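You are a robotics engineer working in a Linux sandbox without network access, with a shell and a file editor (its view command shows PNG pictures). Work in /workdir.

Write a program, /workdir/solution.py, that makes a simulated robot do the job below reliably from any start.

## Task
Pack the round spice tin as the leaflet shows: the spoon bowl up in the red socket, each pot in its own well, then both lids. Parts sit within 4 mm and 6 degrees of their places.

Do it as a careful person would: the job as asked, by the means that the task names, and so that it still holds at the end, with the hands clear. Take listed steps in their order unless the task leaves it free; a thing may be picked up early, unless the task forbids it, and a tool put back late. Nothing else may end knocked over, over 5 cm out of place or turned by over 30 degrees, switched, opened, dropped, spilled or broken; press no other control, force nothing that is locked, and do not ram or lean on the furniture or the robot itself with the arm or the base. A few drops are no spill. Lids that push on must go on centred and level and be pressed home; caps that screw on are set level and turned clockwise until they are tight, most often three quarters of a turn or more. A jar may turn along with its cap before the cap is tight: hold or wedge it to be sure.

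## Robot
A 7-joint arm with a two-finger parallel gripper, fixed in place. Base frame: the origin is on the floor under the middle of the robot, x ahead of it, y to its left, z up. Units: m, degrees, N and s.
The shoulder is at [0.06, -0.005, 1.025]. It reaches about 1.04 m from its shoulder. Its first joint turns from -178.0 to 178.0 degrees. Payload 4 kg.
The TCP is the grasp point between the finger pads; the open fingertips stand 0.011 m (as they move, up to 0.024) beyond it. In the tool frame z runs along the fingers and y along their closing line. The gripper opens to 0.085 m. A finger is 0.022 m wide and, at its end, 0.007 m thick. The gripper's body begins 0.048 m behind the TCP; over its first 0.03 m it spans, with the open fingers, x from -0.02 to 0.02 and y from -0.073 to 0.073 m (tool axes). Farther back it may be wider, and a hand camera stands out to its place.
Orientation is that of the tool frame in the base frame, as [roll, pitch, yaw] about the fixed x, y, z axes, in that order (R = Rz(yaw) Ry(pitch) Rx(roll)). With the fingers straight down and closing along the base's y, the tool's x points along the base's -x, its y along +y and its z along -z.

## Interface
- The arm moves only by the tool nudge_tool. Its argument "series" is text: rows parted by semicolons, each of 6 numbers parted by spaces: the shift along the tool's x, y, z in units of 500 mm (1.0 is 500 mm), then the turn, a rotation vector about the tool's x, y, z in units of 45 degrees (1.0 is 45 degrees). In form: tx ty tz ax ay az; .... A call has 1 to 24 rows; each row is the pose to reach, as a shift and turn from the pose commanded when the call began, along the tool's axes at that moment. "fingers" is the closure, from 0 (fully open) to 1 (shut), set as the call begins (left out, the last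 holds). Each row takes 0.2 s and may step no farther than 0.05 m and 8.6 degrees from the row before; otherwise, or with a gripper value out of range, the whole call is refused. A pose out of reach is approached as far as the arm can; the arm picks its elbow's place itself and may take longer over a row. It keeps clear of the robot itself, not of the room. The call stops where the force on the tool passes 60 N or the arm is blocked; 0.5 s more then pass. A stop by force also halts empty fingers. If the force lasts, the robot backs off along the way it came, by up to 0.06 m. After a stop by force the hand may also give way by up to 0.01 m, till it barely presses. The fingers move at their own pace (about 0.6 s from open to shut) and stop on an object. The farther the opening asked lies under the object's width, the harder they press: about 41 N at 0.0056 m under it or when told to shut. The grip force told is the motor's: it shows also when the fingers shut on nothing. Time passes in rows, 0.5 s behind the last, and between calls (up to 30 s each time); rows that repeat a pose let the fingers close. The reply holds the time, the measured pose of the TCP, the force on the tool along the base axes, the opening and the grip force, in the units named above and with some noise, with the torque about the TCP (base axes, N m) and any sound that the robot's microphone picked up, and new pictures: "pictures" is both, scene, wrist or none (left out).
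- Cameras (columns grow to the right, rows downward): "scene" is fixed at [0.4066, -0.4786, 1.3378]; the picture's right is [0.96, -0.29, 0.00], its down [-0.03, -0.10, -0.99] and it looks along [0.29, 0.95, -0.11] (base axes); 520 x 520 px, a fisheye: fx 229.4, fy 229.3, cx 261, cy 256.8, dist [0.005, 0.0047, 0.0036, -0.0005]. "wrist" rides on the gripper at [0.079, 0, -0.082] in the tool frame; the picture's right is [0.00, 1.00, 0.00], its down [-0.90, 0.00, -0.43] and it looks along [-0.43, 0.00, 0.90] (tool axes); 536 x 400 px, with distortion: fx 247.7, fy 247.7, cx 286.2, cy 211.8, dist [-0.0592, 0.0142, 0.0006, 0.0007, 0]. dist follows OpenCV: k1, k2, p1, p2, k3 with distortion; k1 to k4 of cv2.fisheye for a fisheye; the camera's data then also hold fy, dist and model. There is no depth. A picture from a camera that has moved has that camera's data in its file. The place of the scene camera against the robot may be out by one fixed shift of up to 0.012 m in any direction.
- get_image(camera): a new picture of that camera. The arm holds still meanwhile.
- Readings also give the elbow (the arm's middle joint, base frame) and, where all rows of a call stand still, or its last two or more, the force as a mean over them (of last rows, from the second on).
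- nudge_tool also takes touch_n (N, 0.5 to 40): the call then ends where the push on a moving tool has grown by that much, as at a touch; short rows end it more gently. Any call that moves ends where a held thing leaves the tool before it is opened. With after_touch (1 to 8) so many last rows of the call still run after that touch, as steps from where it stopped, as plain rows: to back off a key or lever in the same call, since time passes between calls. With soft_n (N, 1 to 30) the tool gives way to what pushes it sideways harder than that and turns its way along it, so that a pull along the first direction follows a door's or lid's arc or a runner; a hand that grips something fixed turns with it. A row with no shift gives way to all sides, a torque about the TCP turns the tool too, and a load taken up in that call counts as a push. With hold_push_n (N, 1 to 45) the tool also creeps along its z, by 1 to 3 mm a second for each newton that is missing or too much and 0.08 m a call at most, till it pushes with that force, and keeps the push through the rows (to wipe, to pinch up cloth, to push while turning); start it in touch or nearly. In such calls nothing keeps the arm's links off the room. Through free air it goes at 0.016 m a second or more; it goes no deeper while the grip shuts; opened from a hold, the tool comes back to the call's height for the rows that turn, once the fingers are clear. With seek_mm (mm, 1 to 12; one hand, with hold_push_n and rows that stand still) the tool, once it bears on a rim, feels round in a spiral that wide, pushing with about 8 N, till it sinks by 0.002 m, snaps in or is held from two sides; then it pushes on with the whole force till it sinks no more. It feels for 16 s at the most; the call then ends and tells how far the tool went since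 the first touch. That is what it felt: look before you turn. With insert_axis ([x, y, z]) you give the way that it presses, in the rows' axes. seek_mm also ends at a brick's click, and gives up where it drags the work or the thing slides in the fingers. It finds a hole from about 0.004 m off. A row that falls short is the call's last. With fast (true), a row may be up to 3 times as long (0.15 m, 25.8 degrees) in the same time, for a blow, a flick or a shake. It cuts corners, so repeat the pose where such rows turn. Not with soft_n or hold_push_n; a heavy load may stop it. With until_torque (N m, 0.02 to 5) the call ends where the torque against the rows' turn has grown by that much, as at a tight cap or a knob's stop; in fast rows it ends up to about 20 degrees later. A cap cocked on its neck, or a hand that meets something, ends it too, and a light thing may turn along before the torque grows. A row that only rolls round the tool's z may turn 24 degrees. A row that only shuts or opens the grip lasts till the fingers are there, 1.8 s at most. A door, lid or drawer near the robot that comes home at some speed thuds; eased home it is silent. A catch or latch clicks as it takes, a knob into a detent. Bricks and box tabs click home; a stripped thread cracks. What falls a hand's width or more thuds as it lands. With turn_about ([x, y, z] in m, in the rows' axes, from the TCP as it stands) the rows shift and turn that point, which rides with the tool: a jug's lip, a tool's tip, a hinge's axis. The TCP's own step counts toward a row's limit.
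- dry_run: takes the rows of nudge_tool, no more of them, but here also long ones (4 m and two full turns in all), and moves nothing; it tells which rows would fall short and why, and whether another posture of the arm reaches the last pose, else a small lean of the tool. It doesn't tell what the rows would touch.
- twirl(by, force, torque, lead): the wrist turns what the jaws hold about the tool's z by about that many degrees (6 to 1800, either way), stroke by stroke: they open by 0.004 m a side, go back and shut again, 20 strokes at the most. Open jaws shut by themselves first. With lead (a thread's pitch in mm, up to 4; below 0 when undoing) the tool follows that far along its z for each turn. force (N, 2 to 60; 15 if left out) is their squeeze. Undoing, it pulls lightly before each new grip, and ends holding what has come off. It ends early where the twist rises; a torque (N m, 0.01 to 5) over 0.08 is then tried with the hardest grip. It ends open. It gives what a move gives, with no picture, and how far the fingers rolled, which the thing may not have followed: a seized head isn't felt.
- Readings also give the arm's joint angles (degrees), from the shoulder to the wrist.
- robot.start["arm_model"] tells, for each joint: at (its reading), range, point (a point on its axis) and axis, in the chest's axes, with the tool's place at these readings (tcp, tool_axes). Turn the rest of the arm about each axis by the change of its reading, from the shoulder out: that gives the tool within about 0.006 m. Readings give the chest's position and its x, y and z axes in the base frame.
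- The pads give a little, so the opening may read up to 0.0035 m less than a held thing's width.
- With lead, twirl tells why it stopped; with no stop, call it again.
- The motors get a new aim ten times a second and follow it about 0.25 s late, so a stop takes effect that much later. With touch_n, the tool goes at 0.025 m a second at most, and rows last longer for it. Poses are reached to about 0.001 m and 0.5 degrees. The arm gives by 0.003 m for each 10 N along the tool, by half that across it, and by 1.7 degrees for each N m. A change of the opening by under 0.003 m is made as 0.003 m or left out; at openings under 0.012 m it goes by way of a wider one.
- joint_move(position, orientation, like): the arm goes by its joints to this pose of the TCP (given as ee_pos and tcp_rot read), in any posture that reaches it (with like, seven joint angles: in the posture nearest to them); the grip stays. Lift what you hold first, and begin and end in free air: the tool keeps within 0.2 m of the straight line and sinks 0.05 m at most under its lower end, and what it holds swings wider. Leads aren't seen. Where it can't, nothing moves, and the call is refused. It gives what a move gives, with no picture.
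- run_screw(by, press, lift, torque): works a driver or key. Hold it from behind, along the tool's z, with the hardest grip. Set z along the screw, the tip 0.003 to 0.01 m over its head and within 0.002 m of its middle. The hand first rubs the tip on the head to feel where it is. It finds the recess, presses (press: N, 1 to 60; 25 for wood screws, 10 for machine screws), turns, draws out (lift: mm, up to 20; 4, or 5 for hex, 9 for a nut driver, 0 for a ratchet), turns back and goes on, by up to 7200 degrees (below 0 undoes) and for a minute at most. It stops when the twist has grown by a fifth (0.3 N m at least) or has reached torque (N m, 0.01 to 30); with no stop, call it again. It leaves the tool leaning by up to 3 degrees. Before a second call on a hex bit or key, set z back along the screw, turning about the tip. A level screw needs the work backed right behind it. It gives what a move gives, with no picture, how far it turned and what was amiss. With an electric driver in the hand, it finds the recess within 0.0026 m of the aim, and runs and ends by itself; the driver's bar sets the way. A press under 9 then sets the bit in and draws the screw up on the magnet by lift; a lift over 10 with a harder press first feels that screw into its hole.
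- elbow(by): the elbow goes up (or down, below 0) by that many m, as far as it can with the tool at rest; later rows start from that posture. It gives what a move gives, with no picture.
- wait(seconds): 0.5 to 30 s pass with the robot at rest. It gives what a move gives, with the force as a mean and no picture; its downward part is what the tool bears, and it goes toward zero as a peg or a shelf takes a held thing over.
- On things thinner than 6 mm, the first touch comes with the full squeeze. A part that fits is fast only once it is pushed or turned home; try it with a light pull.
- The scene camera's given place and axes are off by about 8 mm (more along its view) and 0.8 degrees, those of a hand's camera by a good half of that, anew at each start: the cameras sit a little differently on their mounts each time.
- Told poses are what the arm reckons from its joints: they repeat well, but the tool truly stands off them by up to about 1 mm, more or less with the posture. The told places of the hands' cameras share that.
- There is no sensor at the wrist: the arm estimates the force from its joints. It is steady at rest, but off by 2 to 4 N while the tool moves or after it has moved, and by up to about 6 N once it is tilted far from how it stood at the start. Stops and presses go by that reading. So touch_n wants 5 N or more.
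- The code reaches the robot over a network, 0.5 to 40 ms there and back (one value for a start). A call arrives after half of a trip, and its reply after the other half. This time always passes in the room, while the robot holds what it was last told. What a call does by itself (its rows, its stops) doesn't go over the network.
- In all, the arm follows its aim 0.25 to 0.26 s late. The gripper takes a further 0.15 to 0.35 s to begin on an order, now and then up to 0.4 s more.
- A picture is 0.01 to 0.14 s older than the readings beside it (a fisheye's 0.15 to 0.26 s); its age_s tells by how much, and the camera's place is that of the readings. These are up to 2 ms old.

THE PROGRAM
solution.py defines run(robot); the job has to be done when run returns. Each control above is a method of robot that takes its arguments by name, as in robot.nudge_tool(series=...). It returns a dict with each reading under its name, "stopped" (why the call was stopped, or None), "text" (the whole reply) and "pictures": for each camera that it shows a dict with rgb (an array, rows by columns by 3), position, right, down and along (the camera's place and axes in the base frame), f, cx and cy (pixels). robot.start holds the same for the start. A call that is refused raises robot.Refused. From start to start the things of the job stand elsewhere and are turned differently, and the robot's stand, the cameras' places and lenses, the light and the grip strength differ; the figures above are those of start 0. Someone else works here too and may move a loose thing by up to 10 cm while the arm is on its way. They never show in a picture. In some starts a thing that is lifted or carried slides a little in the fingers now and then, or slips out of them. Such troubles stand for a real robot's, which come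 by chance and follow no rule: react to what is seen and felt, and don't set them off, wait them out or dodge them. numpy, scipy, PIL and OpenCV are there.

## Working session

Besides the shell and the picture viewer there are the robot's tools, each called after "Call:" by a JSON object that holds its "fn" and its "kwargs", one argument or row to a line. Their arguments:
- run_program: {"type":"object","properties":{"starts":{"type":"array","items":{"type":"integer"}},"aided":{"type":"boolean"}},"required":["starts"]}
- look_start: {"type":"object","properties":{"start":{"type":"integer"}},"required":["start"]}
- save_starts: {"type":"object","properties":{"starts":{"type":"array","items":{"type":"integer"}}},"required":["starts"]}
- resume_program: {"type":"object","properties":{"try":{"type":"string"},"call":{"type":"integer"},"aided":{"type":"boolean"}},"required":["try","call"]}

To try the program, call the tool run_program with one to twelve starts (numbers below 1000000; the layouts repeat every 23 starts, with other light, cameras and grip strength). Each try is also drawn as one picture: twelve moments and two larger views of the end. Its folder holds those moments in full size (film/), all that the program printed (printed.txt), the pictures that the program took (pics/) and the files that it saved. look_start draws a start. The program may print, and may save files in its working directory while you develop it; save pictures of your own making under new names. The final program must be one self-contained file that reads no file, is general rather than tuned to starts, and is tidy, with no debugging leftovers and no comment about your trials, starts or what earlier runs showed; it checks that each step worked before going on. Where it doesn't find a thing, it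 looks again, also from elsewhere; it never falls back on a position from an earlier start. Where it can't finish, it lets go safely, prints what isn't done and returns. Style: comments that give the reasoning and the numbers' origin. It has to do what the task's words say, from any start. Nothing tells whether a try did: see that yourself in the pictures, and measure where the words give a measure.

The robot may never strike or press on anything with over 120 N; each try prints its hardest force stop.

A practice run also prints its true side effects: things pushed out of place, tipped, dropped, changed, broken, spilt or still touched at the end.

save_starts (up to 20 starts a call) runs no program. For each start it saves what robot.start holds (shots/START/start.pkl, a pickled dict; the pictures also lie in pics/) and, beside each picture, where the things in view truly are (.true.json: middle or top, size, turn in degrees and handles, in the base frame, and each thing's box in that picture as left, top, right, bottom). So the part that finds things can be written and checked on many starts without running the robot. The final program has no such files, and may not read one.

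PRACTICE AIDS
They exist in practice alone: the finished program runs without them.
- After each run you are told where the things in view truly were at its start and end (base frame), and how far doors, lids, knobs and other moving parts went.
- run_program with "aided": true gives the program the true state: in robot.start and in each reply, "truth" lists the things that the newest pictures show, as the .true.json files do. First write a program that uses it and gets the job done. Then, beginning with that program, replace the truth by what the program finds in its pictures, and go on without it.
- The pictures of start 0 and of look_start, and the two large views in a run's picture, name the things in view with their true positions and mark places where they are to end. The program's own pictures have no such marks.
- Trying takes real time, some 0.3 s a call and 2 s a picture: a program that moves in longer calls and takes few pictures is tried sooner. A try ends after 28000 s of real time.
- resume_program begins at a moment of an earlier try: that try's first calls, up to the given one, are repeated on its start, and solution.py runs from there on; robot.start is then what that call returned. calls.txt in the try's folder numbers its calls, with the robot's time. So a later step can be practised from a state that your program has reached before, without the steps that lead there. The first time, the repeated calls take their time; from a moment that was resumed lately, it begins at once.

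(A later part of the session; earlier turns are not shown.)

```bash
cd /workdir && ls && cat mk.sh && wc -l src/*.py && cat src/a_base.py src/b_vision.py
```

```text
S.pkl
aided.py
ba.py
base.py
cal.py
col.py
core.py
dev.py
e1.py
ed.py
explore1.py
lay.pkl
lf.py
logs.py
m2.pkl
mk.sh
mont.py
mounts.pkl
pics
prof.py
rl.py
runs
shots
sm.py
solution.py
sp.py
src
src_v1
src_v2
src_v3
start0
sweep.py
sweep2.py
t1.py
t10.py
t11.py
t12.py
t13.py
t14.py
t15.py
t16.py
t17.py
t18.py
t19.py
t2.py
t20.py
t21.py
t22.py
t23.py
t24.py
t25.py
t26.py
t26b.py
t26c.py
t26d.py
t27.py
t28.py
t29.py
t3.py
t30.py
t31.py
t32.py
t33.py
t4.py
t5.py
t6.py
t7.py
t7b.py
t8.py
t9.py
v
x_spoon.py
x_turn.py
#!/bin/sh
cd /workdir; cat src/[a-f]_*.py > core.py
if [ "$1" = final ]; then cp core.py solution.py; else cat core.py src/z_debug.py $1 > solution.py; fi
python -c "import solution"; wc -l core.py
  166 src/a_base.py
  277 src/b_vision.py
  115 src/c_things.py
  291 src/d_scene.py
   89 src/e_arm.py
  406 src/f_job.py
   62 src/z_debug.py
 1406 total
"""Packs the round spice tin as its leaflet shows: the spoon, the seven pots, then both lids.

All seeing is done with the hand camera. It first calibrates its own mount; things are then found
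by fitting their known outlines to the pictures' edges, and pots are told apart by colour. Each part
is looked at before the grasp, in the hand and in its place, and is lowered by touch. A step that
fails is repeated from a new look.

Lengths are in m and angles in degrees. The parts' sizes were measured in calibrated close-ups.
"""
import copy
import itertools
from collections import Counter, namedtuple

import cv2
import numpy as np
from scipy.optimize import least_squares, linear_sum_assignment
from scipy.spatial.transform import Rotation

UP = np.array([0.0, 0.0, 1.0])


class Trouble(Exception):
    """A step did not work out."""


# ---------------------------------------------------------------------------------------- geometry

def wrap(angle):
    return (angle + 180) % 360 - 180


def unit(angle):
    """Level unit vector(s) at that angle from x."""
    a = np.radians(angle)
    return np.stack([np.cos(a), np.sin(a), np.zeros_like(a)], -1)


def bearing(v):
    return np.degrees(np.arctan2(v[1], v[0]))


def level(v):
    """Length of the level part."""
    return np.linalg.norm(np.asarray(v)[..., :2], axis=-1)


def turn(axes, angles):
    return Rotation.from_euler(axes, angles, degrees=True).as_matrix()


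def rotvec(matrix):
    return Rotation.from_matrix(matrix).as_rotvec(degrees=True)


def spin(vector):
    return Rotation.from_rotvec(vector, degrees=True).as_matrix()


class Pose(namedtuple('Pose', 'at axes')):
    """A point and three axes (the matrix's columns)."""

    def __call__(self, points):
        return self.at + np.asarray(points) @ self.axes.T

    def __matmul__(self, other):
        return Pose(self(other.at), self.axes @ other.axes)

    def inverse(self):
        return Pose(-self.axes.T @ self.at, self.axes.T)

    def shifted(self, by):
        return Pose(self.at + by, self.axes)

    def at_height(self, z):
        return Pose(np.r_[self.at[:2], z], self.axes)

    @property
    def tilt(self):
        return np.degrees(np.arccos(np.clip(self.axes[2, 2], -1, 1)))


def upright(at, yaw=0.0):
    return Pose(np.array(at, float), turn('z', yaw))


# ----------------------------------------------------------------------------------- the arm's build

SHOULDER = np.array([0.06, -0.005, 1.025])
UPPER_ARM, FOREARM, WRIST_TO_TCP = 0.4208, 0.3143, 0.3095       # from the robot's arm model
CAMERA = np.array([0.077, 0.0, -0.082])                         # in the tool frame; for aiming only
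CAMERA_TILT = 25.4                                              # toward the fingers
OPEN = 0.085
RELEASE = 0.007                                                 # added to the opening to let go
EMPTY = 0.002                                                   # the thinnest part, the spoon's bowl, reads 2.9 mm


def attitude(side, lean):
    """Tool axes with the camera toward `side` and the fingers tipped that way by `lean`."""
    return turn('z', side) @ turn('y', -lean) @ np.diag([1.0, -1.0, -1.0])


def heading(tool):
    """The `side` of a tool pose, read from its closing line."""
    return bearing(tool.axes[:, 1]) + 90


def leaning(tool):
    """The `lean` of a tool pose."""
    return np.degrees(np.arctan2(tool.axes[2, 0], -tool.axes[2, 2]))


def azimuth(point):
    return bearing(point - SHOULDER)


def twist(tool):
    """The heading against the arm's plane, which is about the last joint's angle."""
    return wrap(heading(tool) - azimuth(tool.at))


def reachable(tool):
    """Whether the arm gets there elbow up, not quite stretched and with the wrist bent under 110.

    The upper arm has to lean forward: when it stands upright, the shoulder may flip over.
    """
    wrist = tool.at - WRIST_TO_TCP * tool.axes[:, 2] - SHOULDER
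    far = np.linalg.norm(wrist)
    if not 0.3 < far < UPPER_ARM + FOREARM - 0.013:
        return False
    out = wrist / far
    along = (UPPER_ARM ** 2 - FOREARM ** 2 + far ** 2) / (2 * far)
    elbow = along * out + np.sqrt(UPPER_ARM ** 2 - along ** 2) * (UP - out * out[2]) / level(out)
    return (elbow @ unit(bearing(wrist)) > UPPER_ARM * np.sin(np.radians(5))
            and (wrist - elbow) @ tool.axes[:, 2] > FOREARM * np.cos(np.radians(110)))


def nearest(tool, allowed):
    """That pose, drawn in toward the robot or pushed out as little as it takes to be allowed."""
    out = unit(azimuth(tool.at))
    others = (tool.shifted(sign * far * out) for far in np.arange(0, 0.2, 0.005) for sign in (-1, 1))
    return next(filter(allowed, others), tool)


def fingertip(gap):
    """How far the tips stand beyond the TCP: 11 mm when open, more as their 57 mm links swing in."""
    return 0.011 + np.sqrt(0.0571 ** 2 - (0.0376 - (OPEN - gap) / 2) ** 2) - 0.0437


def finger_pieces(gap):
    """The fingers at this opening as convex pieces, each as its corners in the tool frame."""
    y, z = gap / 2, fingertip(gap)
    pieces = [(0.0110, [(y, z), (y + 0.007, z), (y + 0.009, z - 0.038), (y, z - 0.038)]),
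              (0.0140, [(y + 0.008, z - 0.030), (y + 0.031, z - 0.046), (y + 0.031, z - 0.056),
                        (y + 0.003, z - 0.050)]),
              (0.0195, [(y + 0.002, z - 0.040), (y + 0.015, z - 0.040), (0.024, -0.078), (0.006, -0.078)]),
              (0.0140, [(y + 0.018, z - 0.047), (y + 0.031, z - 0.047), (0.073, -0.072), (0.04, -0.09)])]
    return [np.array([(x, sign * py, pz) for py, pz in profile for x in (-half, half)])
            for half, profile in pieces for sign in (1, -1)]


def hand_points(gap):
    """Points all over the fingers, the wrist and the camera, for keeping clear of things."""
    fingers = [np.linspace(c, np.roll(c, 2, 0), 8).reshape(-1, 3) for c in finger_pieces(gap)]
    wrist = [0.045 * unit(np.arange(0.0, 360, 20)) + z * UP for z in np.arange(-0.075, -0.3, -0.02)]
    camera = CAMERA + list(itertools.product((-0.02, 0, 0.02), (-0.03, 0, 0.03), (-0.03, -0.01, 0.01)))
    return np.concatenate(fingers + wrist + [camera])


# ------------------------------------------------------------------------------------------ seeing

BOARD_COLOUR = np.array([0.33, 0.44, 0.57])      # as parts of the white pot's red, green and blue


def edge_field(image, seen):
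    """Per pixel: the edge's direction as a doubled-angle vector, about 1 long at a clean edge; and `seen`.

    Each edge is weighed against its surroundings and the picture's own grain, so that the faint
    outline of the clear lid counts like a glaring one, whatever the light.
    """
    image = cv2.GaussianBlur(image.astype(np.float32), (0, 0), 0.9)
    gx, gy = np.atleast_3d(cv2.Scharr(image, -1, 1, 0), cv2.Scharr(image, -1, 0, 1))
    xx, yy, xy = (gx * gx).sum(2), (gy * gy).sum(2), (gx * gy).sum(2)
    power = xx + yy
    grain = np.percentile(power[seen], 30) if seen.any() else 1.0
    weight = seen / (0.5 * power + 1.5 * cv2.GaussianBlur(power, (0, 0), 2.5) + 6 * grain + 1e-3)
    return np.dstack([(xx - yy) * weight, 2 * xy * weight, seen]).astype(np.float32)


def tool_pose(reply):
    return Pose(np.array(reply['ee_pos']), turn('xyz', reply['tcp_rot']))


class View:
    """A picture of the hand camera. `mount` is the camera's true pose as seen from its told one."""

    def __init__(self, reply, mount, white=None):
        pic = reply['pictures']['wrist']
        self.image = np.ascontiguousarray(pic['rgb'], np.uint8)
        self.lens = np.array([[pic['f'], 0, pic['cx']], [0, pic.get('fy', pic['f']), pic['cy']], [0, 0, 1.0]])
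        self.dist = np.array(pic.get('dist', np.zeros(5)), float)
        u, _, vt = np.linalg.svd(np.c_[pic['right'], pic['down'], pic['along']])    # the axes come rounded
        self.camera = Pose(np.array(pic['position']), u @ vt) @ mount
        self.tool = tool_pose(reply)
        self.fields = {}
        self.seen = np.zeros(self.image.shape[:2], bool)
        self.seen[4:-4, 4:-4] = True
        for corners in finger_pieces(reply['finger_gap']):
            self.seen &= ~self.covered(self.tool(corners))
        self.white = self.find_white(white)

    def covered(self, points):
        """The pixels within the hull of these points, and 2 more all round."""
        cover = np.zeros(self.seen.shape, np.uint8)
        cv2.fillConvexPoly(cover, cv2.convexHull(np.round(self.project(points)).astype(np.int32)), 1)
        return cv2.dilate(cover, np.ones((5, 5), np.uint8)) > 0

    def find_white(self, known):
        """What white looks like in this light, judged by the board: the bluest thing about."""
        pixels = (cv2.blur(self.image, (5, 5))[self.seen] + 1.0) / BOARD_COLOUR
        blue = np.log(pixels[:, 2] / pixels[:, 0])
        if known is None:       # a look over the table, of which the board fills a tenth
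            return np.median(pixels[blue > np.percentile(blue, 94) - 0.12], 0)
        board = np.abs(blue - np.log(known[2] / known[0])) < 0.08        # only the exposure changes
        return known * (np.median(pixels[board, 1]) / known[1] if board.mean() > 0.05 else 1)

    def variant(self, image=None, seen=None):
        other = copy.copy(self)
        other.image = self.image if image is None else image
        other.seen = self.seen if seen is None else self.seen & seen
        other.fields = {}
        return other

    def brass(self):
        """The picture as green less blue, in which the spoon stands out of the grey tin and red socket."""
        return self.variant(image=(self.image @ ([0, 100, -100] / self.white)).astype(np.float32))

    def project(self, points):
        q = (points - self.camera.at) @ self.camera.axes
        z = np.maximum(q[..., 2], 0.005)
        x, y = q[..., 0] / z, q[..., 1] / z
        r2 = np.minimum(x * x + y * y, 4.0)     # the lens model holds only inside the picture
        k1, k2, p1, p2, k3 = self.dist
        g = 1 + r2 * (k1 + r2 * (k2 + r2 * k3))
        u = x * g + 2 * p1 * x * y + p2 * (r2 + 2 * x * x)
        v = y * g + 2 * p2 * x * y + p1 * (r2 + 2 * y * y)
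        return np.stack([u * self.lens[0, 0] + self.lens[0, 2], v * self.lens[1, 1] + self.lens[1, 2]], -1)

    def rays(self, pixels):
        """Unit rays through these pixels, in the camera's axes."""
        flat = cv2.undistortPointsIter(np.asarray(pixels, float).reshape(-1, 1, 2), self.lens, self.dist,
                                       None, None, (cv2.TERM_CRITERIA_COUNT, 20, 0))[:, 0]
        rays = np.c_[flat, np.ones(len(flat))]
        return rays / np.linalg.norm(rays, axis=1, keepdims=True)

    def sample(self, points):
        """The picture's values at a two-dimensional array of points, and which of those are seen."""
        pixels = self.project(points).astype(np.float32)
        return (cv2.remap(self.image, pixels, None, cv2.INTER_LINEAR),
                cv2.remap(self.seen.astype(np.uint8), pixels, None, cv2.INTER_NEAREST) > 0)

    def field(self, blur):
        if blur not in self.fields:
            self.fields[blur] = (cv2.GaussianBlur(self.field(0), (0, 0), blur) if blur
                                 else edge_field(self.image, self.seen))
        return self.fields[blur]


def calibrate(views):
    """How the camera truly sits on its mount, which is told only to about 10 mm and 1 degree.

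    With the right mount, the rays to a speck of the room from any two arm poses meet. Also gives
    the number of ray pairs that then meet within half a pixel.
    """
    sift = cv2.SIFT_create(nfeatures=1500, contrastThreshold=0.015)
    specks = []
    for view in views:
        grey = cv2.cvtColor(view.image, cv2.COLOR_RGB2GRAY)
        grey = cv2.convertScaleAbs(grey, alpha=200 / max(np.percentile(grey, 98), 1))
        keys, marks = sift.detectAndCompute(grey, view.seen.astype(np.uint8))
        if len(keys) > 10:
            # OpenCV's SIFT doubles the picture first, which shifts its points by a quarter pixel.
            specks.append((view.camera, view.rays(np.array([k.pt for k in keys]) - 0.25), marks))
    pairs = []
    for (one, rays, marks), (other, other_rays, other_marks) in itertools.combinations(specks, 2):
        match = np.array([(m.queryIdx, m.trainIdx) for m, n in cv2.BFMatcher().knnMatch(marks, other_marks, k=2)
                          if m.distance < 0.65 * n.distance])
        if len(match) >= 8 and np.linalg.norm(one.at - other.at) > 0.03:
            pairs.append((one, rays[match[:, 0]], other, other_rays[match[:, 1]]))

    def misses(x):
        mount = Pose(x[:3] / 1000, spin(x[3:] / 10))     # mm and tenths of a degree
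        out = [x / 100]                                  # keeps a poorly shown figure near zero
        for one, rays, other, other_rays in pairs:
            one, other = one @ mount, other @ mount
            a, b = rays @ one.axes.T, other_rays @ other.axes.T
            na, nb = np.cross(other.at - one.at, a), np.cross(other.at - one.at, b)
            out.append(views[0].lens[0, 0] * (na * b).sum(1) / np.sqrt((na ** 2 + nb ** 2).sum(1)))
        return np.concatenate(out)

    x = np.zeros(6)
    for pixels in (3, 1, 0.4):
        x = least_squares(misses, x, loss='cauchy', f_scale=pixels).x
    return Pose(x[:3] / 1000, spin(x[3:] / 10)), int((np.abs(misses(x)[6:]) < 0.5).sum())


# An outline is a list of pieces. A piece takes the eye's place in the thing's own frame and gives
# points on the edges seen from there, with their directions.

def ring(radius, z, drop=0.0, count=48, centre=(0.0, 0.0)):
    """A circle about the thing's z; on the side facing the eye it shows `drop` lower (a cylinder)."""
    normals = unit(np.arange(count) * 360.0 / count)
    points = np.r_[centre[:2], z] + radius * normals

    def piece(eye):
        facing = ((eye - points) * normals).sum(1) > 0
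        return points - np.outer(facing * drop, UP), np.cross(UP, normals)
    return piece


def line(start, end, count):
    points, way = np.linspace(start, end, count), np.subtract(end, start)
    return lambda eye: (points, np.tile(way / np.linalg.norm(way), (count, 1)))


def cylinder(radius, low, high, count):
    """A cylinder about the thing's z, seen from the side: its flanks and what shows of its ends."""
    normals = unit(np.arange(2 * count) * 180.0 / count)

    def piece(eye):
        grazed = unit(bearing(eye) + np.degrees(np.arccos(min(radius / level(eye), 1))) * np.array([1, -1]))
        points = [radius * grazed + z * UP for z in np.linspace(low, high, count)]
        ways = [np.tile(UP, (2 * count, 1))]
        for z, open_end in ((low, eye[2] < low), (high, eye[2] > high)):
            shown = normals[(normals @ eye > radius) | open_end]
            points.append(radius * shown + z * UP)
            ways.append(np.cross(UP, shown))
        return np.concatenate(points), np.concatenate(ways)
    return piece


def trace(outline, eye):
    return [np.concatenate(part) for part in zip(*(piece(eye) for piece in outline))]


def support(views, outline, pose, changes=np.zeros((1, 6)), blur=0):
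    """How well the pictures' edges follow the outline: 0 by chance, 0.5 to 0.8 for the real thing.

    One figure for each change of the pose (a shift and a turn, in the pose's own axes).
    """
    places, axes = pose(changes[:, :3])[:, None], (pose.axes @ spin(changes[:, 3:])).transpose(0, 2, 1)
    total = seen = size = 0
    for view in views:
        points, ways = trace(outline, pose.inverse()(view.camera.at))
        points = places + points @ axes
        pixels = view.project(points)
        du, dv = np.moveaxis(view.project(points + 1e-4 * ways @ axes) - pixels, -1, 0)
        field = cv2.remap(view.field(blur), pixels.astype(np.float32), None, cv2.INTER_LINEAR)
        along = (field[..., 0] * (dv * dv - du * du) - field[..., 1] * 2 * du * dv) / (du * du + dv * dv + 1e-12)
        total, seen, size = total + along.sum(1), seen + field[..., 2].sum(1), size + points.shape[1]
    # A pose gains nothing by hiding: at least a quarter of the outline counts as seen.
    return total / np.maximum(seen, size / 4)


def fit(views, outline, pose, shift, turning=(0, 0, 0), pivot=0.0, blurs=(2, 2, 1, 1, 1, 0, 0, 0, 0)):
    """The pose near this one that the edges support best, and that support.

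    `shift` and `turning` tell how far off it may be along and about its own axes; it turns about a
    point `pivot` over its origin. Poses are drawn round it; the best tenth is kept and drawn round
    again, on ever sharper edges.
    """
    rng = np.random.default_rng(0)
    scale = np.diag(np.r_[np.broadcast_to(shift, 3), turning])
    free = scale.diagonal() > 0
    scale[3:, :3] = np.cross(pivot * UP, np.radians(scale[3:, 3:]))
    mean, cover = np.zeros(6), np.eye(6)
    for blur in blurs:
        draws = rng.multivariate_normal(mean, cover, 240) * free
        # Straying costs a little, or a chance edge would settle what one picture hardly shows.
        scores = support(views, outline, pose, draws @ scale, blur) - 0.004 * (draws ** 2).sum(1)
        best = draws[np.argsort(-scores)[:24]]
        cover = 0.75 * (best - mean).T @ (best - mean) / len(best) + 0.1 * cover
        mean = best.mean(0)
    pose = pose @ Pose((mean @ scale)[:3], spin((mean @ scale)[3:]))
    return pose, float(support(views, outline, pose)[0])


def camera_advance(views, gap):
    """How much farther forward the camera sits than these views have it.

    The arm's own errors leave up to 3 mm of that to `calibrate`. The open pads, which look the same
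    in all views, tell it to 0.5 mm by their apparent size.
    """
    y, z = gap / 2, fingertip(gap) + 0.0007
    corners = np.array([(0.01, y + 0.0075, z - 0.035), (0.01, y + 0.0075, z), (0.01, y, z), (-0.01, y, z),
                        (-0.01, y, z - 0.035)])
    pads = [line(0.9 * a + 0.1 * b, 0.1 * a + 0.9 * b, 12)
            for pad in (corners, corners * (1, -1, 1)) for a, b in zip(pad, pad[1:])]
    still = views[0].variant(image=np.median([view.image for view in views], 0))
    still.seen = np.ones_like(still.seen)
    pose, score = fit([still], pads, still.tool, 0.0015)
    return (still.tool.at - pose.at) @ still.camera.axes[:, 2] if score > 0.5 else 0.0


def scan(views, outline, z, area, count, turns=(np.eye(3),), eye=UP):
    """The `count` likeliest poses with their origin at height z; `area` is two opposite corners.

    The outline is flattened onto that height as it looks from `eye`, given from its origin.
    """
    def flatten(points):
        return (eye + (points - eye) * eye[2] / (eye[2] - points[:, 2:]))[:, :2]

    step = 0.0015
    shapes = [[part @ axes.T for part in trace(outline, axes.T @ eye)] for axes in turns]
    shapes = [(flatten(points), (flatten(points + 1e-4 * ways) - flatten(points)).T) for points, ways in shapes]
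    half = int(max(level(points).max() for points, _ in shapes) / step) + 2
    xs, ys = (np.arange(low - half * step, high + half * step, step) for low, high in zip(*area))
    grid = np.stack(np.meshgrid(xs, ys, [z], indexing='ij'), -1)[:, :, 0]
    field = cv2.GaussianBlur(sum(edge_field(*view.sample(grid)) for view in views), (0, 0), 0.8)
    scores = []
    for points, ways in shapes:
        doubled = 2 * np.radians(bearing(ways))
        kernel = np.zeros((2 * half + 1, 2 * half + 1, 3), np.float32)
        np.add.at(kernel, tuple(np.round(points.T / step).astype(int) + half),
                  np.c_[np.cos(doubled), -np.sin(doubled), np.ones(len(points))])
        a, b, seen = (cv2.filter2D(field[..., k], -1, kernel[..., k])[half:-half, half:-half] for k in range(3))
        scores.append((a + b) / np.maximum(seen, len(points) * max(0.6, len(views) / 4)))
    best = np.max(scores, 0)
    peaks = np.argwhere((best == cv2.dilate(best, np.ones((13, 13), np.uint8))) & (best > 0.1))
    peaks = peaks[np.argsort(-best[tuple(peaks.T)])[:count]]
    return [Pose(grid[i + half, j + half], turns[np.argmax([s[i, j] for s in scores])]) for i, j in peaks]


def colour(views, points):
    """Red less green and green less blue, as parts of the three's sum; and that sum's logarithm.

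    Taken from the darker half of the samples, since the lamp's glare can whiten most of a lid.
    """
    samples = np.concatenate([values[seen] / view.white for view in views
                              for values, seen in [view.sample(points[None])]])
    if len(samples) < len(points) / 4:
        return np.full(3, 9.0)
    r, g, b = np.median(samples[np.argsort(samples.sum(1))[:len(samples) // 2 + 1]], 0) + 0.02
    return np.array([(r - g) / (r + g + b), (g - b) / (r + g + b), np.log(r + g + b)])
```

```bash
cd /workdir && cat src/c_things.py src/d_scene.py
```

```text
# -------------------------------------------------------------------------------------- the things

BOARD_HEIGHT = 0.789        # a first guess only: the height of the tin's rim settles it
BOARD_THICKNESS = 0.009
WORK_AREA = (0.38, -0.55), (0.92, 0.85)      # the part of the table that the arm can serve

# The leaflet's steps in order, and each pot's well: its angle from the red socket, anticlockwise
# from above (None: the middle one).
WELLS = {'red': 150, 'yellow': -150, 'white': None, 'brown': 90, 'green': -90, 'orange': 30, 'black': -30}
STEPS = ['spoon', *WELLS, 'clear lid', 'steel lid']

# As `colour` gives them.
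COLOURS = {'red': (0.37, 0.03, 0.2), 'yellow': (0.11, 0.26, 0.55), 'white': (-0.01, 0.0, 1.1),
           'brown': (0.10, 0.08, 0.1), 'green': (-0.10, 0.18, 0.35), 'orange': (0.28, 0.15, 0.45),
           'black': (0.0, -0.02, -0.3), 'rest': (0.08, 0.11, 0.35), 'spoon': (0.10, 0.27, -0.1)}

# The tin's frame: the origin in the middle of its rim, x toward the socket.
TIN_HEIGHT = 0.0857
TIN_FLOOR = 0.004 - TIN_HEIGHT
SOCKET_MOUTH = np.array([0.078, 0.0, 0.029 - TIN_HEIGHT])
RIM = [ring(0.0928, 0, count=64), ring(0.096, 0, count=64)]
# The spoon's handle has this play each way in the socket. Its bowl weighs it outward, so it stands
# upright only against the socket's outer side.
SPOON_PLAY = 0.0014
SPOON_SPOT = np.array([SOCKET_MOUTH[0] + SPOON_PLAY, 0.0, 0.0])


def well(name):
    return np.zeros(3) if WELLS[name] is None else 0.061 * unit(WELLS[name])


def tin_inside(packed):
    """The edges that tell how the tin is turned: its empty wells and the lids of the packed pots."""
    return [ring(0.0248, TIN_FLOOR + POT.foot, 0.0058, 32, well(name)) if name in packed
            else ring(0.030, TIN_FLOOR + 0.0105, 0, 32, well(name)) for name in WELLS if WELLS[name] is not None]


def spoon_bowl(eye):
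    """A flat ellipsoid beside the handle's axis. Its outline is that of a ball, stretched."""
    middle, size = np.array([-0.0015, 0, 0]), np.array([0.0015, 0.008, 0.011])
    sight = (eye - middle) / size
    across = np.cross(UP, sight) / level(sight)
    upward = np.cross(sight, across) / np.linalg.norm(sight)
    c, s, _ = unit(np.arange(-60.0, 241, 12.5)).T[:, :, None]       # the handle joins below
    ways = size * (c * upward - s * across)
    return middle + size * (c * across + s * upward), ways / np.linalg.norm(ways, axis=1, keepdims=True)


def spoon_handle(length, count):
    """The handle's flanks down to `length` under the bowl's middle; it widens from 4.4 to 6.6 mm."""
    depth = np.linspace(0.013, length, count)

    def piece(eye):
        across = np.cross(UP, eye) / level(eye)
        half = np.hypot(np.interp(depth, (0.012, 0.047), (0.0022, 0.0033)) * across[1], 0.0017 * across[0])
        middle, flank = np.outer(-depth, UP), np.outer(half, across)
        return np.r_[middle + flank, middle - flank], np.tile(UP, (2 * count, 1))
    return piece


# outline: what shows of it as it stands; held: what shows of it in the hand; foot: how far its
# origin lies over its underside; knob: how far over its origin the knob begins; width: the knob's;
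# radius: its own; seat: its origin's height over the tin's rim when in place; entry: how far over
# that it begins to go in; slack: how far short of its seat it may be let go, to drop in by itself.
Kind = namedtuple('Kind', 'outline held foot knob width radius seat entry slack')

POT_TOP = [ring(0.0248, 0, 0.0058), ring(0.0072, 0.016, 0.016, 16)]         # origin: middle of its lid
POT = Kind(POT_TOP, POT_TOP + [ring(0.0245, -0.0345)], foot=0.0383, knob=0.0, width=0.0148, radius=0.0255,
           seat=TIN_FLOOR + 0.0383, entry=0.012, slack=0.005)
CLEAR_TOP = [ring(0.0922, 0, 0.002, 64), ring(0.008, 0.013, 0, 24)]
CLEAR_LID = Kind(CLEAR_TOP, CLEAR_TOP, foot=0.002, knob=0.001, width=0.016, radius=0.092,
                 seat=0.066 - TIN_HEIGHT, entry=0.022, slack=0.004)
STEEL_TOP = [ring(0.097, 0, 0.002, 64), ring(0.0875, 0, 0, 32), ring(0.012, 0.0235, 0.019, 24)]
STEEL_LID = Kind(STEEL_TOP, STEEL_TOP, foot=0.0105, knob=0.0055, width=0.0237, radius=0.097,
                 seat=0.0885 - TIN_HEIGHT, entry=0.008, slack=0.006)
# The spoon's origin is the middle of its bowl, with x toward the back of the bowl. It has no
# knob, so it is held by the bowl's edges.
SPOON = Kind([spoon_bowl, spoon_handle(0.025, 8)],
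             [spoon_bowl, spoon_handle(0.045, 14), line((0.0012, -0.002, -0.047), (0.0012, 0.002, -0.047), 10)],
             foot=0.047, knob=-0.006, width=0.016, radius=0.009, seat=TIN_FLOOR + 0.047, entry=0.025, slack=0.004)
KINDS = {'spoon': SPOON, **{name: POT for name in WELLS}, 'clear lid': CLEAR_LID, 'steel lid': STEEL_LID}

# A pot or the spoon that has fallen over lies with its x up. The likely heights of its origin over
# the board, each with its tilt: the spoon may lie flat, lean or lie on its rest, or stick in its hole.
FALLEN = 25     # a thing that stands leans by half of that at most
POT_FALLS = [(0.021, 90)]
SPOON_FALLS = [(0.0, 90), (0.002, 120), (0.025, 65), (0.025, 90), (0.05, 35)]
HANDLE_MIDDLE, HANDLE_WIDTH = np.array([0, 0, -0.028]), 0.006
LYING_POT = [cylinder(0.0245, -0.037, -0.0058, 12), cylinder(0.0248, -0.0058, 0, 6), cylinder(0.0072, 0.002, 0.016, 6)]

# The spoon's rest is a 40 mm square block, 22 mm high; the spoon's tip stands 4 mm over its foot.
REST_HEIGHT = 0.022
REST = [line(0.02 * unit(a) + 0.018 * unit(a + 90), 0.02 * unit(a) - 0.018 * unit(a + 90), 12)
        for a in (0.0, 90.0, 180.0, 270.0)]

# The leaflet is an A3 sheet that leans back by 29 degrees; the origin is the middle of its foot.
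LEAFLET_HALF = 0.211
LEAFLET_SLOPE = turn('y', 29) @ UP
LEAFLET = [line((0, -0.2, 0), (0, 0.2, 0), 16)] + [
    line((0, y, 0) + 0.01 * LEAFLET_SLOPE, (0, y, 0) + 0.2 * LEAFLET_SLOPE, 16) for y in (-LEAFLET_HALF, LEAFLET_HALF)]

FACE = np.concatenate([r * unit(np.arange(0.0, 360, 15)) for r in (0.012, 0.016, 0.019)])   # beside a knob
BOWL = np.array([(-0.0015, y, z) for y in np.linspace(-0.004, 0.004, 5) for z in np.linspace(-0.006, 0.006, 7)])


def colour_miss(measured, name):
    """How far a colour lies from the named thing's, in units of the scatter between pictures.

    Glare and shade pale a colour by up to 40 % but leave its hue.
    """
    hue, bright = np.array(COLOURS[name][:2]), COLOURS[name][2]
    strength = np.clip(measured[:2] @ hue / (hue @ hue), 0.6, 1.25)
    return float(np.hypot(np.linalg.norm(measured[:2] - strength * hue) / 0.02, (measured[2] - bright) / 0.3))


def grip_pose(kind, side, lean):
    """The tool that holds a thing, in the thing's frame."""
    axes, sin, cos = attitude(side, lean), abs(np.sin(np.radians(lean))), np.cos(np.radians(lean))
    if kind is SPOON:
        # Off the pads' middle, which keeps the knuckles from the tin's wall; and over most of the bowl.
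        return Pose(-axes @ (-0.0065, 0, fingertip(kind.width) - 0.009), axes)
    # The knob passes through the pads' last 24 mm, and the fingers stay 2 mm off the lid under it.
    middle = (kind.knob + 0.002 + 0.011 * sin + max(0.012 * cos, -kind.radius * cos)) * UP
    return Pose(middle - (fingertip(kind.width) - 0.012) * axes[:, 2], axes)


def square(centre, half):
    return centre[:2] - half, centre[:2] + half


def best_of(found):
    """The (pose, support) pair with the most support."""
    return max(found, key=lambda pair: pair[1], default=(None, 0))


def cheapest(plans):
    """The (tool pose, cost) pair with the least cost."""
    return min(plans, key=lambda plan: plan[1])


class Scene:
    """Where things are, as last seen, and which hand poses that allows."""

    def __init__(self):
        self.board = BOARD_HEIGHT
        self.tin = self.leaflet = self.rest = None
        self.poses = {}         # the spoon, pots and lids, wherever they are
        self.homes = {}         # where each stood before the hand touched it; only these may have fallen
        self.packed = []

    # ------------------------------------------------------------------------------- finding things

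    def find_tin(self, views, area):
        """Searches for the rim; the tin's turn stays as it was."""
        pose, score = best_of(fit(views, RIM, pose, (0.002, 0.002, 0.003))
                              for pose in scan(views, RIM, self.board + TIN_HEIGHT, area, 2))
        if score < 0.4:
            return False
        self.tin = Pose(pose.at, self.tin.axes if self.tin else np.eye(3))
        return True

    def follow_tin(self, view, height=0.001):
        """Refines the tin's place; False if it is no longer there."""
        pose, score = fit([view], RIM, self.tin, (0.001, 0.001, height), blurs=(1, 1, 0, 0, 0, 0))
        if score < 0.45 or level(pose.at - self.tin.at) > 0.004:
            return False
        self.tin = pose.at_height(self.tin.at[2])
        return True

    def orient_tin(self, view):
        """The wells give the tin's turn but for sixths of a circle; the red socket settles those."""
        inside = tin_inside(self.packed)
        turns = np.outer(np.arange(-30, 30, 1.5), (0, 0, 0, 0, 0, 1))
        tin = self.tin @ upright((0, 0, 0), turns[np.argmax(support([view], inside, self.tin, turns, 1)), 5])
        if not self.homes:      # later on the socket may be hidden, and the turn is known
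            sixths = [tin @ upright((0, 0, 0), 60 * k) for k in range(6)]
            red = np.array([colour([view], pose(SOCKET_MOUTH + 0.3 * FACE))[0] for pose in sixths])
            red[red > 1] = 0        # hidden
            if red.max() < np.sort(red)[-2] + 0.05:
                return False
            tin = sixths[np.argmax(red)]
        turned, score = fit([view], inside, tin, 0.0005, (0, 0, 1), blurs=(1, 0, 0, 0, 0))
        self.tin = Pose(self.tin.at, turned.axes)
        return score > 0.2

    def find_leaflet(self, views):
        """It stands behind the tin, along the board; the hand has to keep off it."""
        foot = upright((0, 0, self.board - BOARD_THICKNESS))
        places = np.array([(x, y, 0, 0, 0, 0) for x in np.arange(0.6, 0.95, 0.005)
                           for y in np.arange(-0.4, 0.8, 0.007)])
        scores = np.concatenate([support(views, LEAFLET, foot, part, 2) for part in np.array_split(places, 8)])
        foot = foot.shifted(places[np.argmax(scores), :3])
        self.leaflet = fit(views, LEAFLET, foot, (0.003, 0.003, 0), (0, 0, 1))[0]

    def stands(self, pose, foot, raised=0.008):
        """Whether a thing with its origin there is on the table, the board or something that much higher."""
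        return -BOARD_THICKNESS - 0.006 < pose.at[2] - foot - self.board < raised

    def inside(self, pose):
        return level(pose.at - self.tin.at) < 0.096

    def candidates(self, views, name, area, count):
        """Standing things of that kind, with their support. Once handled, it may be askew or on the tin."""
        kind, handled = KINDS[name], name in self.homes
        heights = [self.board + kind.foot - (BOARD_THICKNESS / 2 if kind is POT else 0)]
        heights += [self.tin.at[2] + kind.seat + over for over in (0, kind.entry) if handled]
        found = [fit(views, kind.outline, pose, (0.002, 0.002, 0.004), (3 * handled, 3 * handled, 0))
                 for z in heights for pose in scan(views, kind.outline[:1], z, area, count)]
        return sorted(((pose, score) for pose, score in found
                       if score > 0.27 and self.stands(pose, kind.foot, 0.1 if handled else 0.008)),
                      key=lambda pair: -pair[1])

    def find_pots(self, views, name, area):
        """Gives each colour to one of the pots in sight, so that all fit best."""
        found = [(pose, score) for pose, score in self.candidates(views, name, area, 14)
                 if not self.inside(pose) or support(views, POT_TOP[1:], pose)[0] > 0.35]    # wells have no knob
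        found = [f for k, f in enumerate(found) if all(level(f[0].at - g[0].at) > 0.03 for g in found[:k])]
        shades = [colour(views, pose(FACE)) for pose, _ in found]
        # In units of the colours' scatter, a poor outline costs up to 3 and leaving a colour out 4.5.
        doubts = [10 * max(0.57 - score, 0) for _, score in found]
        cost = [[colour_miss(shade, pot) + doubt for shade, doubt in zip(shades, doubts)] + [4.5] * len(WELLS)
                for pot in WELLS]
        return {pot: found[k][0] for pot, k in zip(WELLS, linear_sum_assignment(cost)[1]) if k < len(found)}

    def find_lid(self, views, name, area):
        """Plates and saucers are round too, so the knob has to show as well."""
        pose, score = best_of((pose, score + support(views, KINDS[name].outline[-1:], pose)[0])
                              for pose, score in self.candidates(views, name, area, 3))
        return {name: pose} if score > 0.75 else {}

    def find_spoon(self, views, name, area):
        """From above the spoon is a mere sliver, so it is looked for in its wooden rest."""
        turns = [turn('z', angle) for angle in range(-40, 50, 10)]
        found = [fit(views, REST, pose, 0.002, (0, 0, 4))
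                 for pose in scan(views, REST, self.board + REST_HEIGHT, area, 4, turns)]
        rest, score = best_of((pose, score) for pose, score in found if self.stands(pose, REST_HEIGHT)
                              and colour_miss(colour(views, pose(0.85 * FACE)), 'rest') < 2.5)
        if score < 0.4:
            return {}
        self.rest, pose = rest, rest.at_height(self.board + 0.004 + SPOON.foot)
        if name in self.homes:      # at first it is square to the rest; if it slid back in, it may face anywhere
            hole = upright((0, 0, -0.038))
            pose, score = best_of(fit(views, SPOON.outline, pose @ Pose(hole.at, turn('yz', angles)) @ hole.inverse(),
                                      (0.0007, 0.0007, 0), (3, 5, 10), hole.at[2])
                                  for angles in itertools.product((-9, 9), range(0, 360, 30)))
        return {name: pose} if score >= 0.4 else {}

    def find_fallen(self, views, name, area):
        """A lying thing looks different from each side, so the area is searched in tiles of 9 cm."""
        outline, falls = (SPOON.held, SPOON_FALLS) if name == 'spoon' else (LYING_POT, POT_FALLS)
        tiles = (np.arange(low + 0.04, high, 0.09) for low, high in zip(*area))
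        found = []
        for view, x, y, (height, tilt) in itertools.product(views, *tiles, falls):
            tile = np.array([x, y, self.board + height])
            if level(tile - SHOULDER) > 0.85 or level(tile - view.camera.at) > 0.8 * (view.camera.at - tile)[2]:
                continue        # out of reach, or seen at too flat an angle
            turns = [turn('zyz', (180, tilt, side)) for side in range(0, 360, 10)]
            for pose in scan([view], outline, tile[2], square(tile, 0.045), 2, turns, view.camera.at - tile):
                if name == 'spoon' and colour_miss(colour([view], pose(BOWL)), name) > 3:
                    continue
                # The other views tell how high it lies along the line of sight, and at what slope.
                sight = pose.inverse()(view.camera.at) / (view.camera.at - tile)[2]
                changes = np.array([(*sight * rise, 0, slope, 0) for rise in np.arange(-0.015, 0.016, 0.003)
                                    for slope in range(-15, 16, 5)])
                best = changes[np.argmax(support(views, outline, pose, changes, 1))]
                found.append(fit(views, outline, pose @ Pose(best[:3], spin(best[3:])), 0.0015, (4, 4, 0), -0.02))
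        pose, score = best_of(found)
        return {name: pose} if score > 0.4 else {}

    def find(self, views, name, area):
        """Searches the area for that thing; notes it and any other pots that turn up."""
        kind = KINDS[name]
        finder = self.find_pots if kind is POT else self.find_spoon if kind is SPOON else self.find_lid
        found = finder(views, name, area)
        if name in self.homes and name not in found and 'lid' not in name:
            found.update(self.find_fallen(views, name, area))
        self.poses.update({other: pose for other, pose in found.items() if other not in self.packed})
        return name in found

    def confirm(self, views, name):
        """Refines a thing's pose from close by; False if the newest view doesn't show it there."""
        kind, known, handled = KINDS[name], self.poses[name], name in self.homes
        outline = kind.outline
        if known.tilt > FALLEN:
            outline = kind.held if kind is SPOON else LYING_POT
            pose, _ = fit(views, outline, known, 0.0015, (3, 4, 0), -0.02)
        elif kind is SPOON:
            pose, _ = fit(views, outline, known, (0.0015, 0.0015, 0), (2 * handled,) * 3)
        else:
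            pose, _ = fit(views, outline, known, (0.001, 0.001, 0.002), (handled, handled, 0))
        if support(views[-1:], outline, pose)[0] < 0.35 or level(pose.at - known.at) > 0.005:
            return False
        self.poses[name] = pose
        return True

    def goal(self, name):
        """The thing's place in the tin; the spoon's hollow faces the wall, as on the leaflet."""
        at = SPOON_SPOT if name == 'spoon' else well(name) if name in WELLS else np.zeros(3)
        return self.tin @ upright(at + KINDS[name].seat * UP, 180)

    def seated(self, view, name):
        """Whether the view shows a pot or lid in its place. One picture tells height and tilt only for a lid."""
        goal, is_lid = self.goal(name), name not in WELLS
        pose, score = fit([view], KINDS[name].outline, goal, (0.0015, 0.0015, 0.002 * is_lid), (is_lid, is_lid, 0))
        return score > 0.3 and np.linalg.norm(pose.at - goal.at) < 0.0035 and pose.tilt < 3

    # ------------------------------------------------------------------------------ choosing poses

    def off_leaflet(self, points):
        q = self.leaflet.inverse()(points)
        front = q @ np.cross(LEAFLET_SLOPE, (0, 1, 0))
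        return np.hypot(np.maximum(front, 0), np.maximum(np.abs(q[:, 1]) - LEAFLET_HALF, 0)).min()

    def room(self, tool, hand, name):
        """How far the hand's points stay from everything but the named thing."""
        points = tool(hand)

        def off(centre, inner, outer, top):
            r = level(points - centre)
            return np.hypot(np.maximum(np.maximum(inner - r, r - outer), 0), np.maximum(points[:, 2] - top, 0)).min()

        rim = self.tin.at
        if self.inside(tool):       # there is a ledge, 22 mm down, for the clear lid
            gaps = [off(rim, 0.0928, 0.13, rim[2]), off(rim, 0.089, 0.13, rim[2] - 0.022)]
        else:
            gaps = [off(rim, 0, 0.096, rim[2])]
        for other in {*self.poses, *self.packed} - {name}:
            kind, at = KINDS[other], (self.goal(other) if other in self.packed else self.poses[other]).at
            gaps += [off(at, 0, kind.radius, at[2] + kind.knob), off(at, 0, kind.width / 2, at[2] + kind.knob + 0.02)]
        if self.rest:
            q = self.rest.inverse()(points)
            gaps.append(np.linalg.norm(np.maximum(np.c_[np.abs(q[:, :2]) - 0.02, q[:, 2]], 0), axis=1).min())
        ground = points[hand[:, 2] < -0.03, 2].min(initial=np.inf) - self.board      # the fingertips may touch it
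        return min(*gaps, ground, self.off_leaflet(points))

    def aloft(self, tool, name=None, grip=None):
        """That pose raised until the hand and what it holds pass well over the tin's rim."""
        hanging = tool.at[2] - tool(hand_points(0.02))[:, 2].min()
        if name:
            hanging = max(hanging, tool.at[2] - (tool @ grip.inverse()).at[2] + KINDS[name].foot)
        return tool.at_height(max(tool.at[2], self.tin.at[2] + hanging + 0.022))

    def strain(self, tool, hand, name, grip, least):
        """A cost for working in that pose, which rises as room or reach get tight."""
        if abs(twist(tool)) > 170 or not reachable(tool):
            return np.inf
        high = self.aloft(tool, name, grip)
        room, drawn_in = self.room(tool, hand, name), level(nearest(high, reachable).at - high.at)
        if room < least or drawn_in > 0.025:
            return np.inf
        return 2000 * max(0.008 - room, 0) + 1500 * drawn_in + abs(twist(tool)) / 15

    def plan_placing(self, name, grip, goal, sides=range(0, 360, 15), least=0.0001):
        """The cheapest tool pose that puts the held thing at the goal, and its cost."""
        hand = hand_points(KINDS[name].width + RELEASE)
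        if name == 'spoon':
            # Pushed onto the socket's floor it would swivel, so it is let go over it, as high as the
            # knuckles need. The socket is 25 mm deep and guides it from there.
            # The hand fits in one way only, even if the spoon has turned in it.
            for drop in np.arange(0.0015, 0.014, 0.001):
                tool = goal @ upright(drop * UP, -90 * round(heading(grip) / 90)) @ grip
                cost = self.strain(tool, hand, name, grip, least) + 8000 * drop
                if cost < np.inf:
                    break
            return tool, cost
        tools = [goal @ upright((0, 0, 0), side - heading(goal @ grip)) @ grip for side in sides]    # it is round
        return cheapest((tool, self.strain(tool, hand, name, grip, least)) for tool in tools)

    def grips(self, name):
        """Ways to hold a thing, each with the width that it has there and what that costs later on."""
        kind, pose = KINDS[name], self.poses[name]
        if pose.tilt > FALLEN:
            # A fallen thing is taken from above: a pot by its knob, best from the knob's side, and the
            # spoon by its handle.
            for slant, way in itertools.product((-30, -15, 0, 15, 30), (1, -1)):
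                side, lean = 90 + 90 * way, way * max(pose.tilt + slant, FALLEN + 1)
                if kind is SPOON:
                    axes = attitude(side, lean)
                    at = HANDLE_MIDDLE - (fingertip(HANDLE_WIDTH) - 0.004) * axes[:, 2]
                    yield Pose(at, axes), HANDLE_WIDTH, 500 + abs(slant)
                elif slant <= 15 * way:
                    yield grip_pose(kind, side, lean), kind.width, slant / 3 - 7 * way
            if kind is POT or pose.at[2] < self.board + 0.016:      # the fingers would ride over a bowl on the ground
                return
        # A thing stays upright only if the hand leans the same at both ends, and far places need a lean.
        ahead = azimuth(pose.at) - bearing(pose.axes[:, 0])
        for lean in range(-20, 50, 5):
            # Only a leaning camera sees the tin past the steel lid's edge.
            cost = abs(lean - (25 if kind is STEEL_LID else 0)) + 10 * (lean < 0)
            cost += self.plan_placing(name, grip_pose(kind, 0, lean), self.goal(name), least=0.0007)[1]
            for side in (0, 180) if kind is SPOON else ahead + np.arange(0, 360, 15):
                yield grip_pose(kind, side, lean), kind.width, cost + 100 * (kind is SPOON and side == 180)

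    def plan_grasp(self, name):
        """The grip and opening that suit both the thing's present place and its goal, if there are any."""
        best = np.inf, None, None
        for grip, width, later in sorted(self.grips(name), key=lambda way: way[2]):
            for spare in (0.022, 0.012, RELEASE) if later < best[0] else ():
                gap = width + spare
                cost = self.strain(self.poses[name] @ grip, hand_points(gap), name, grip, 0.0005)
                cost += later + 800 * (0.022 - spare)
                if cost < best[0]:
                    best = cost, grip, gap
        return best[1:]
```

```bash
cd /workdir && cat src/e_arm.py
```

```text
# ------------------------------------------------------------------------------------------ moving

class Arm:
    """Moves to poses in the base frame. Every move starts from the measured pose and is checked."""

    def __init__(self, robot):
        self.robot, self.reply = robot, robot.start
        self.holding = False

    @property
    def tool(self):
        return tool_pose(self.reply)

    @property
    def gap(self):
        return self.reply['finger_gap']

    def unfold(self, tool):
        """Takes the elbow-up posture with a straight wrist, which `reachable` and `twist` assume."""
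        angles = Rotation.from_matrix(tool.axes).as_euler('xyz', degrees=True)
        self.reply = self.robot.joint_move(position=tool.at.tolist(), orientation=angles.tolist(),
                                           like=[float(azimuth(tool.at)), 20, 0, 80, 0, 55, 0])

    def send(self, poses, gap=None, **options):
        steps = [self.tool.inverse() @ pose for pose in poses]
        series = ';'.join(' '.join('%.5f' % v for v in (*step.at / 0.5, *rotvec(step.axes) / 45)) for step in steps)
        if gap is not None:
            options['fingers'] = float(np.clip(1 - gap / OPEN, 0, 1))
        self.reply = self.robot.nudge_tool(series=series, **options)
        if self.holding and (self.gap < EMPTY or 'left the tool' in (self.reply['stopped'] or '')):
            self.holding = False
            raise Trouble('it slipped out of the fingers')

    def path(self, goal, step, allowed=lambda tool: True):
        """Poses along the straightest allowed way; the hand turns the way round that its last joint can."""
        start = self.tool
        first, last = (azimuth(pose.at) + twist(pose) for pose in (start, goal))
        leaning = turn('z', -first) @ start.axes
        change = rotvec(turn('z', -last) @ goal.axes @ leaning.T)
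        angle = np.hypot(np.linalg.norm(change), last - first)
        count = int(max(np.linalg.norm(goal.at - start.at) / step, angle / 8)) + 1      # a row: 50 mm, 8.6 degrees
        while count < 120:
            poses = [nearest(Pose(start.at + t * (goal.at - start.at),
                                  turn('z', first + t * (last - first)) @ spin(t * change) @ leaning), allowed)
                     for t in np.arange(1, count + 1) / count]
            steps = [a.inverse() @ b for a, b in zip([start] + poses, poses)]
            if all(np.linalg.norm(s.at) < 0.048 and np.linalg.norm(rotvec(s.axes)) < 8.4 for s in steps):
                return poses
            count += 1 + count // 4
        raise Trouble('there is no way there')

    def move(self, goal, step=0.04, allowed=lambda tool: True, gap=None, picture=False):
        """A move through free air. A picture needs the arm at rest, so the last pose is repeated."""
        for _ in range(5):      # long ways take several calls, and a pressed arm first springs back
            poses = self.path(goal, step, allowed)
            if len(poses) > 22:
                self.send(poses[:22], gap)
            else:
                self.send(poses + poses[-1:] * (2 if picture else 1), gap, pictures='wrist' if picture else 'none')
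            if self.reply['stopped']:
                raise Trouble('the arm was stopped: %s' % self.reply['stopped'])
            off = self.tool.inverse() @ poses[-1]
            if len(poses) <= 22 and np.linalg.norm(off.at) < 0.003 and np.linalg.norm(rotvec(off.axes)) < 1.5:
                return
        raise Trouble('the arm did not get there')

    def feel(self, goal, force=7):
        """Goes toward the pose until it touches. The force reading errs by up to 4 N while moving."""
        poses = self.path(goal, max(0.003, np.linalg.norm(goal.at - self.tool.at) / 22))
        self.send(poses[:24], touch_n=force)
        return bool(self.reply['stopped'])

    def press(self):
        """Push fits take up to 45 N. The arm gives about 1 mm a newton, which is taken back afterwards."""
        if not self.feel(self.tool.shifted(-0.045 * UP), 40):
            self.send([self.tool.shifted(0.045 * UP)] * 2)

    def fingers(self, gap):
        """They take up to 0.75 s to begin and 0.6 s to move."""
        self.holding = False
        self.send([self.tool] * 5, gap)

    def grip(self, width):
        self.fingers(0.0)
        if not EMPTY < self.gap < width + 0.003:
            raise Trouble('the fingers closed to %.1f mm, not on its %.0f mm' % (1000 * self.gap, 1000 * width))
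        self.holding = True
```

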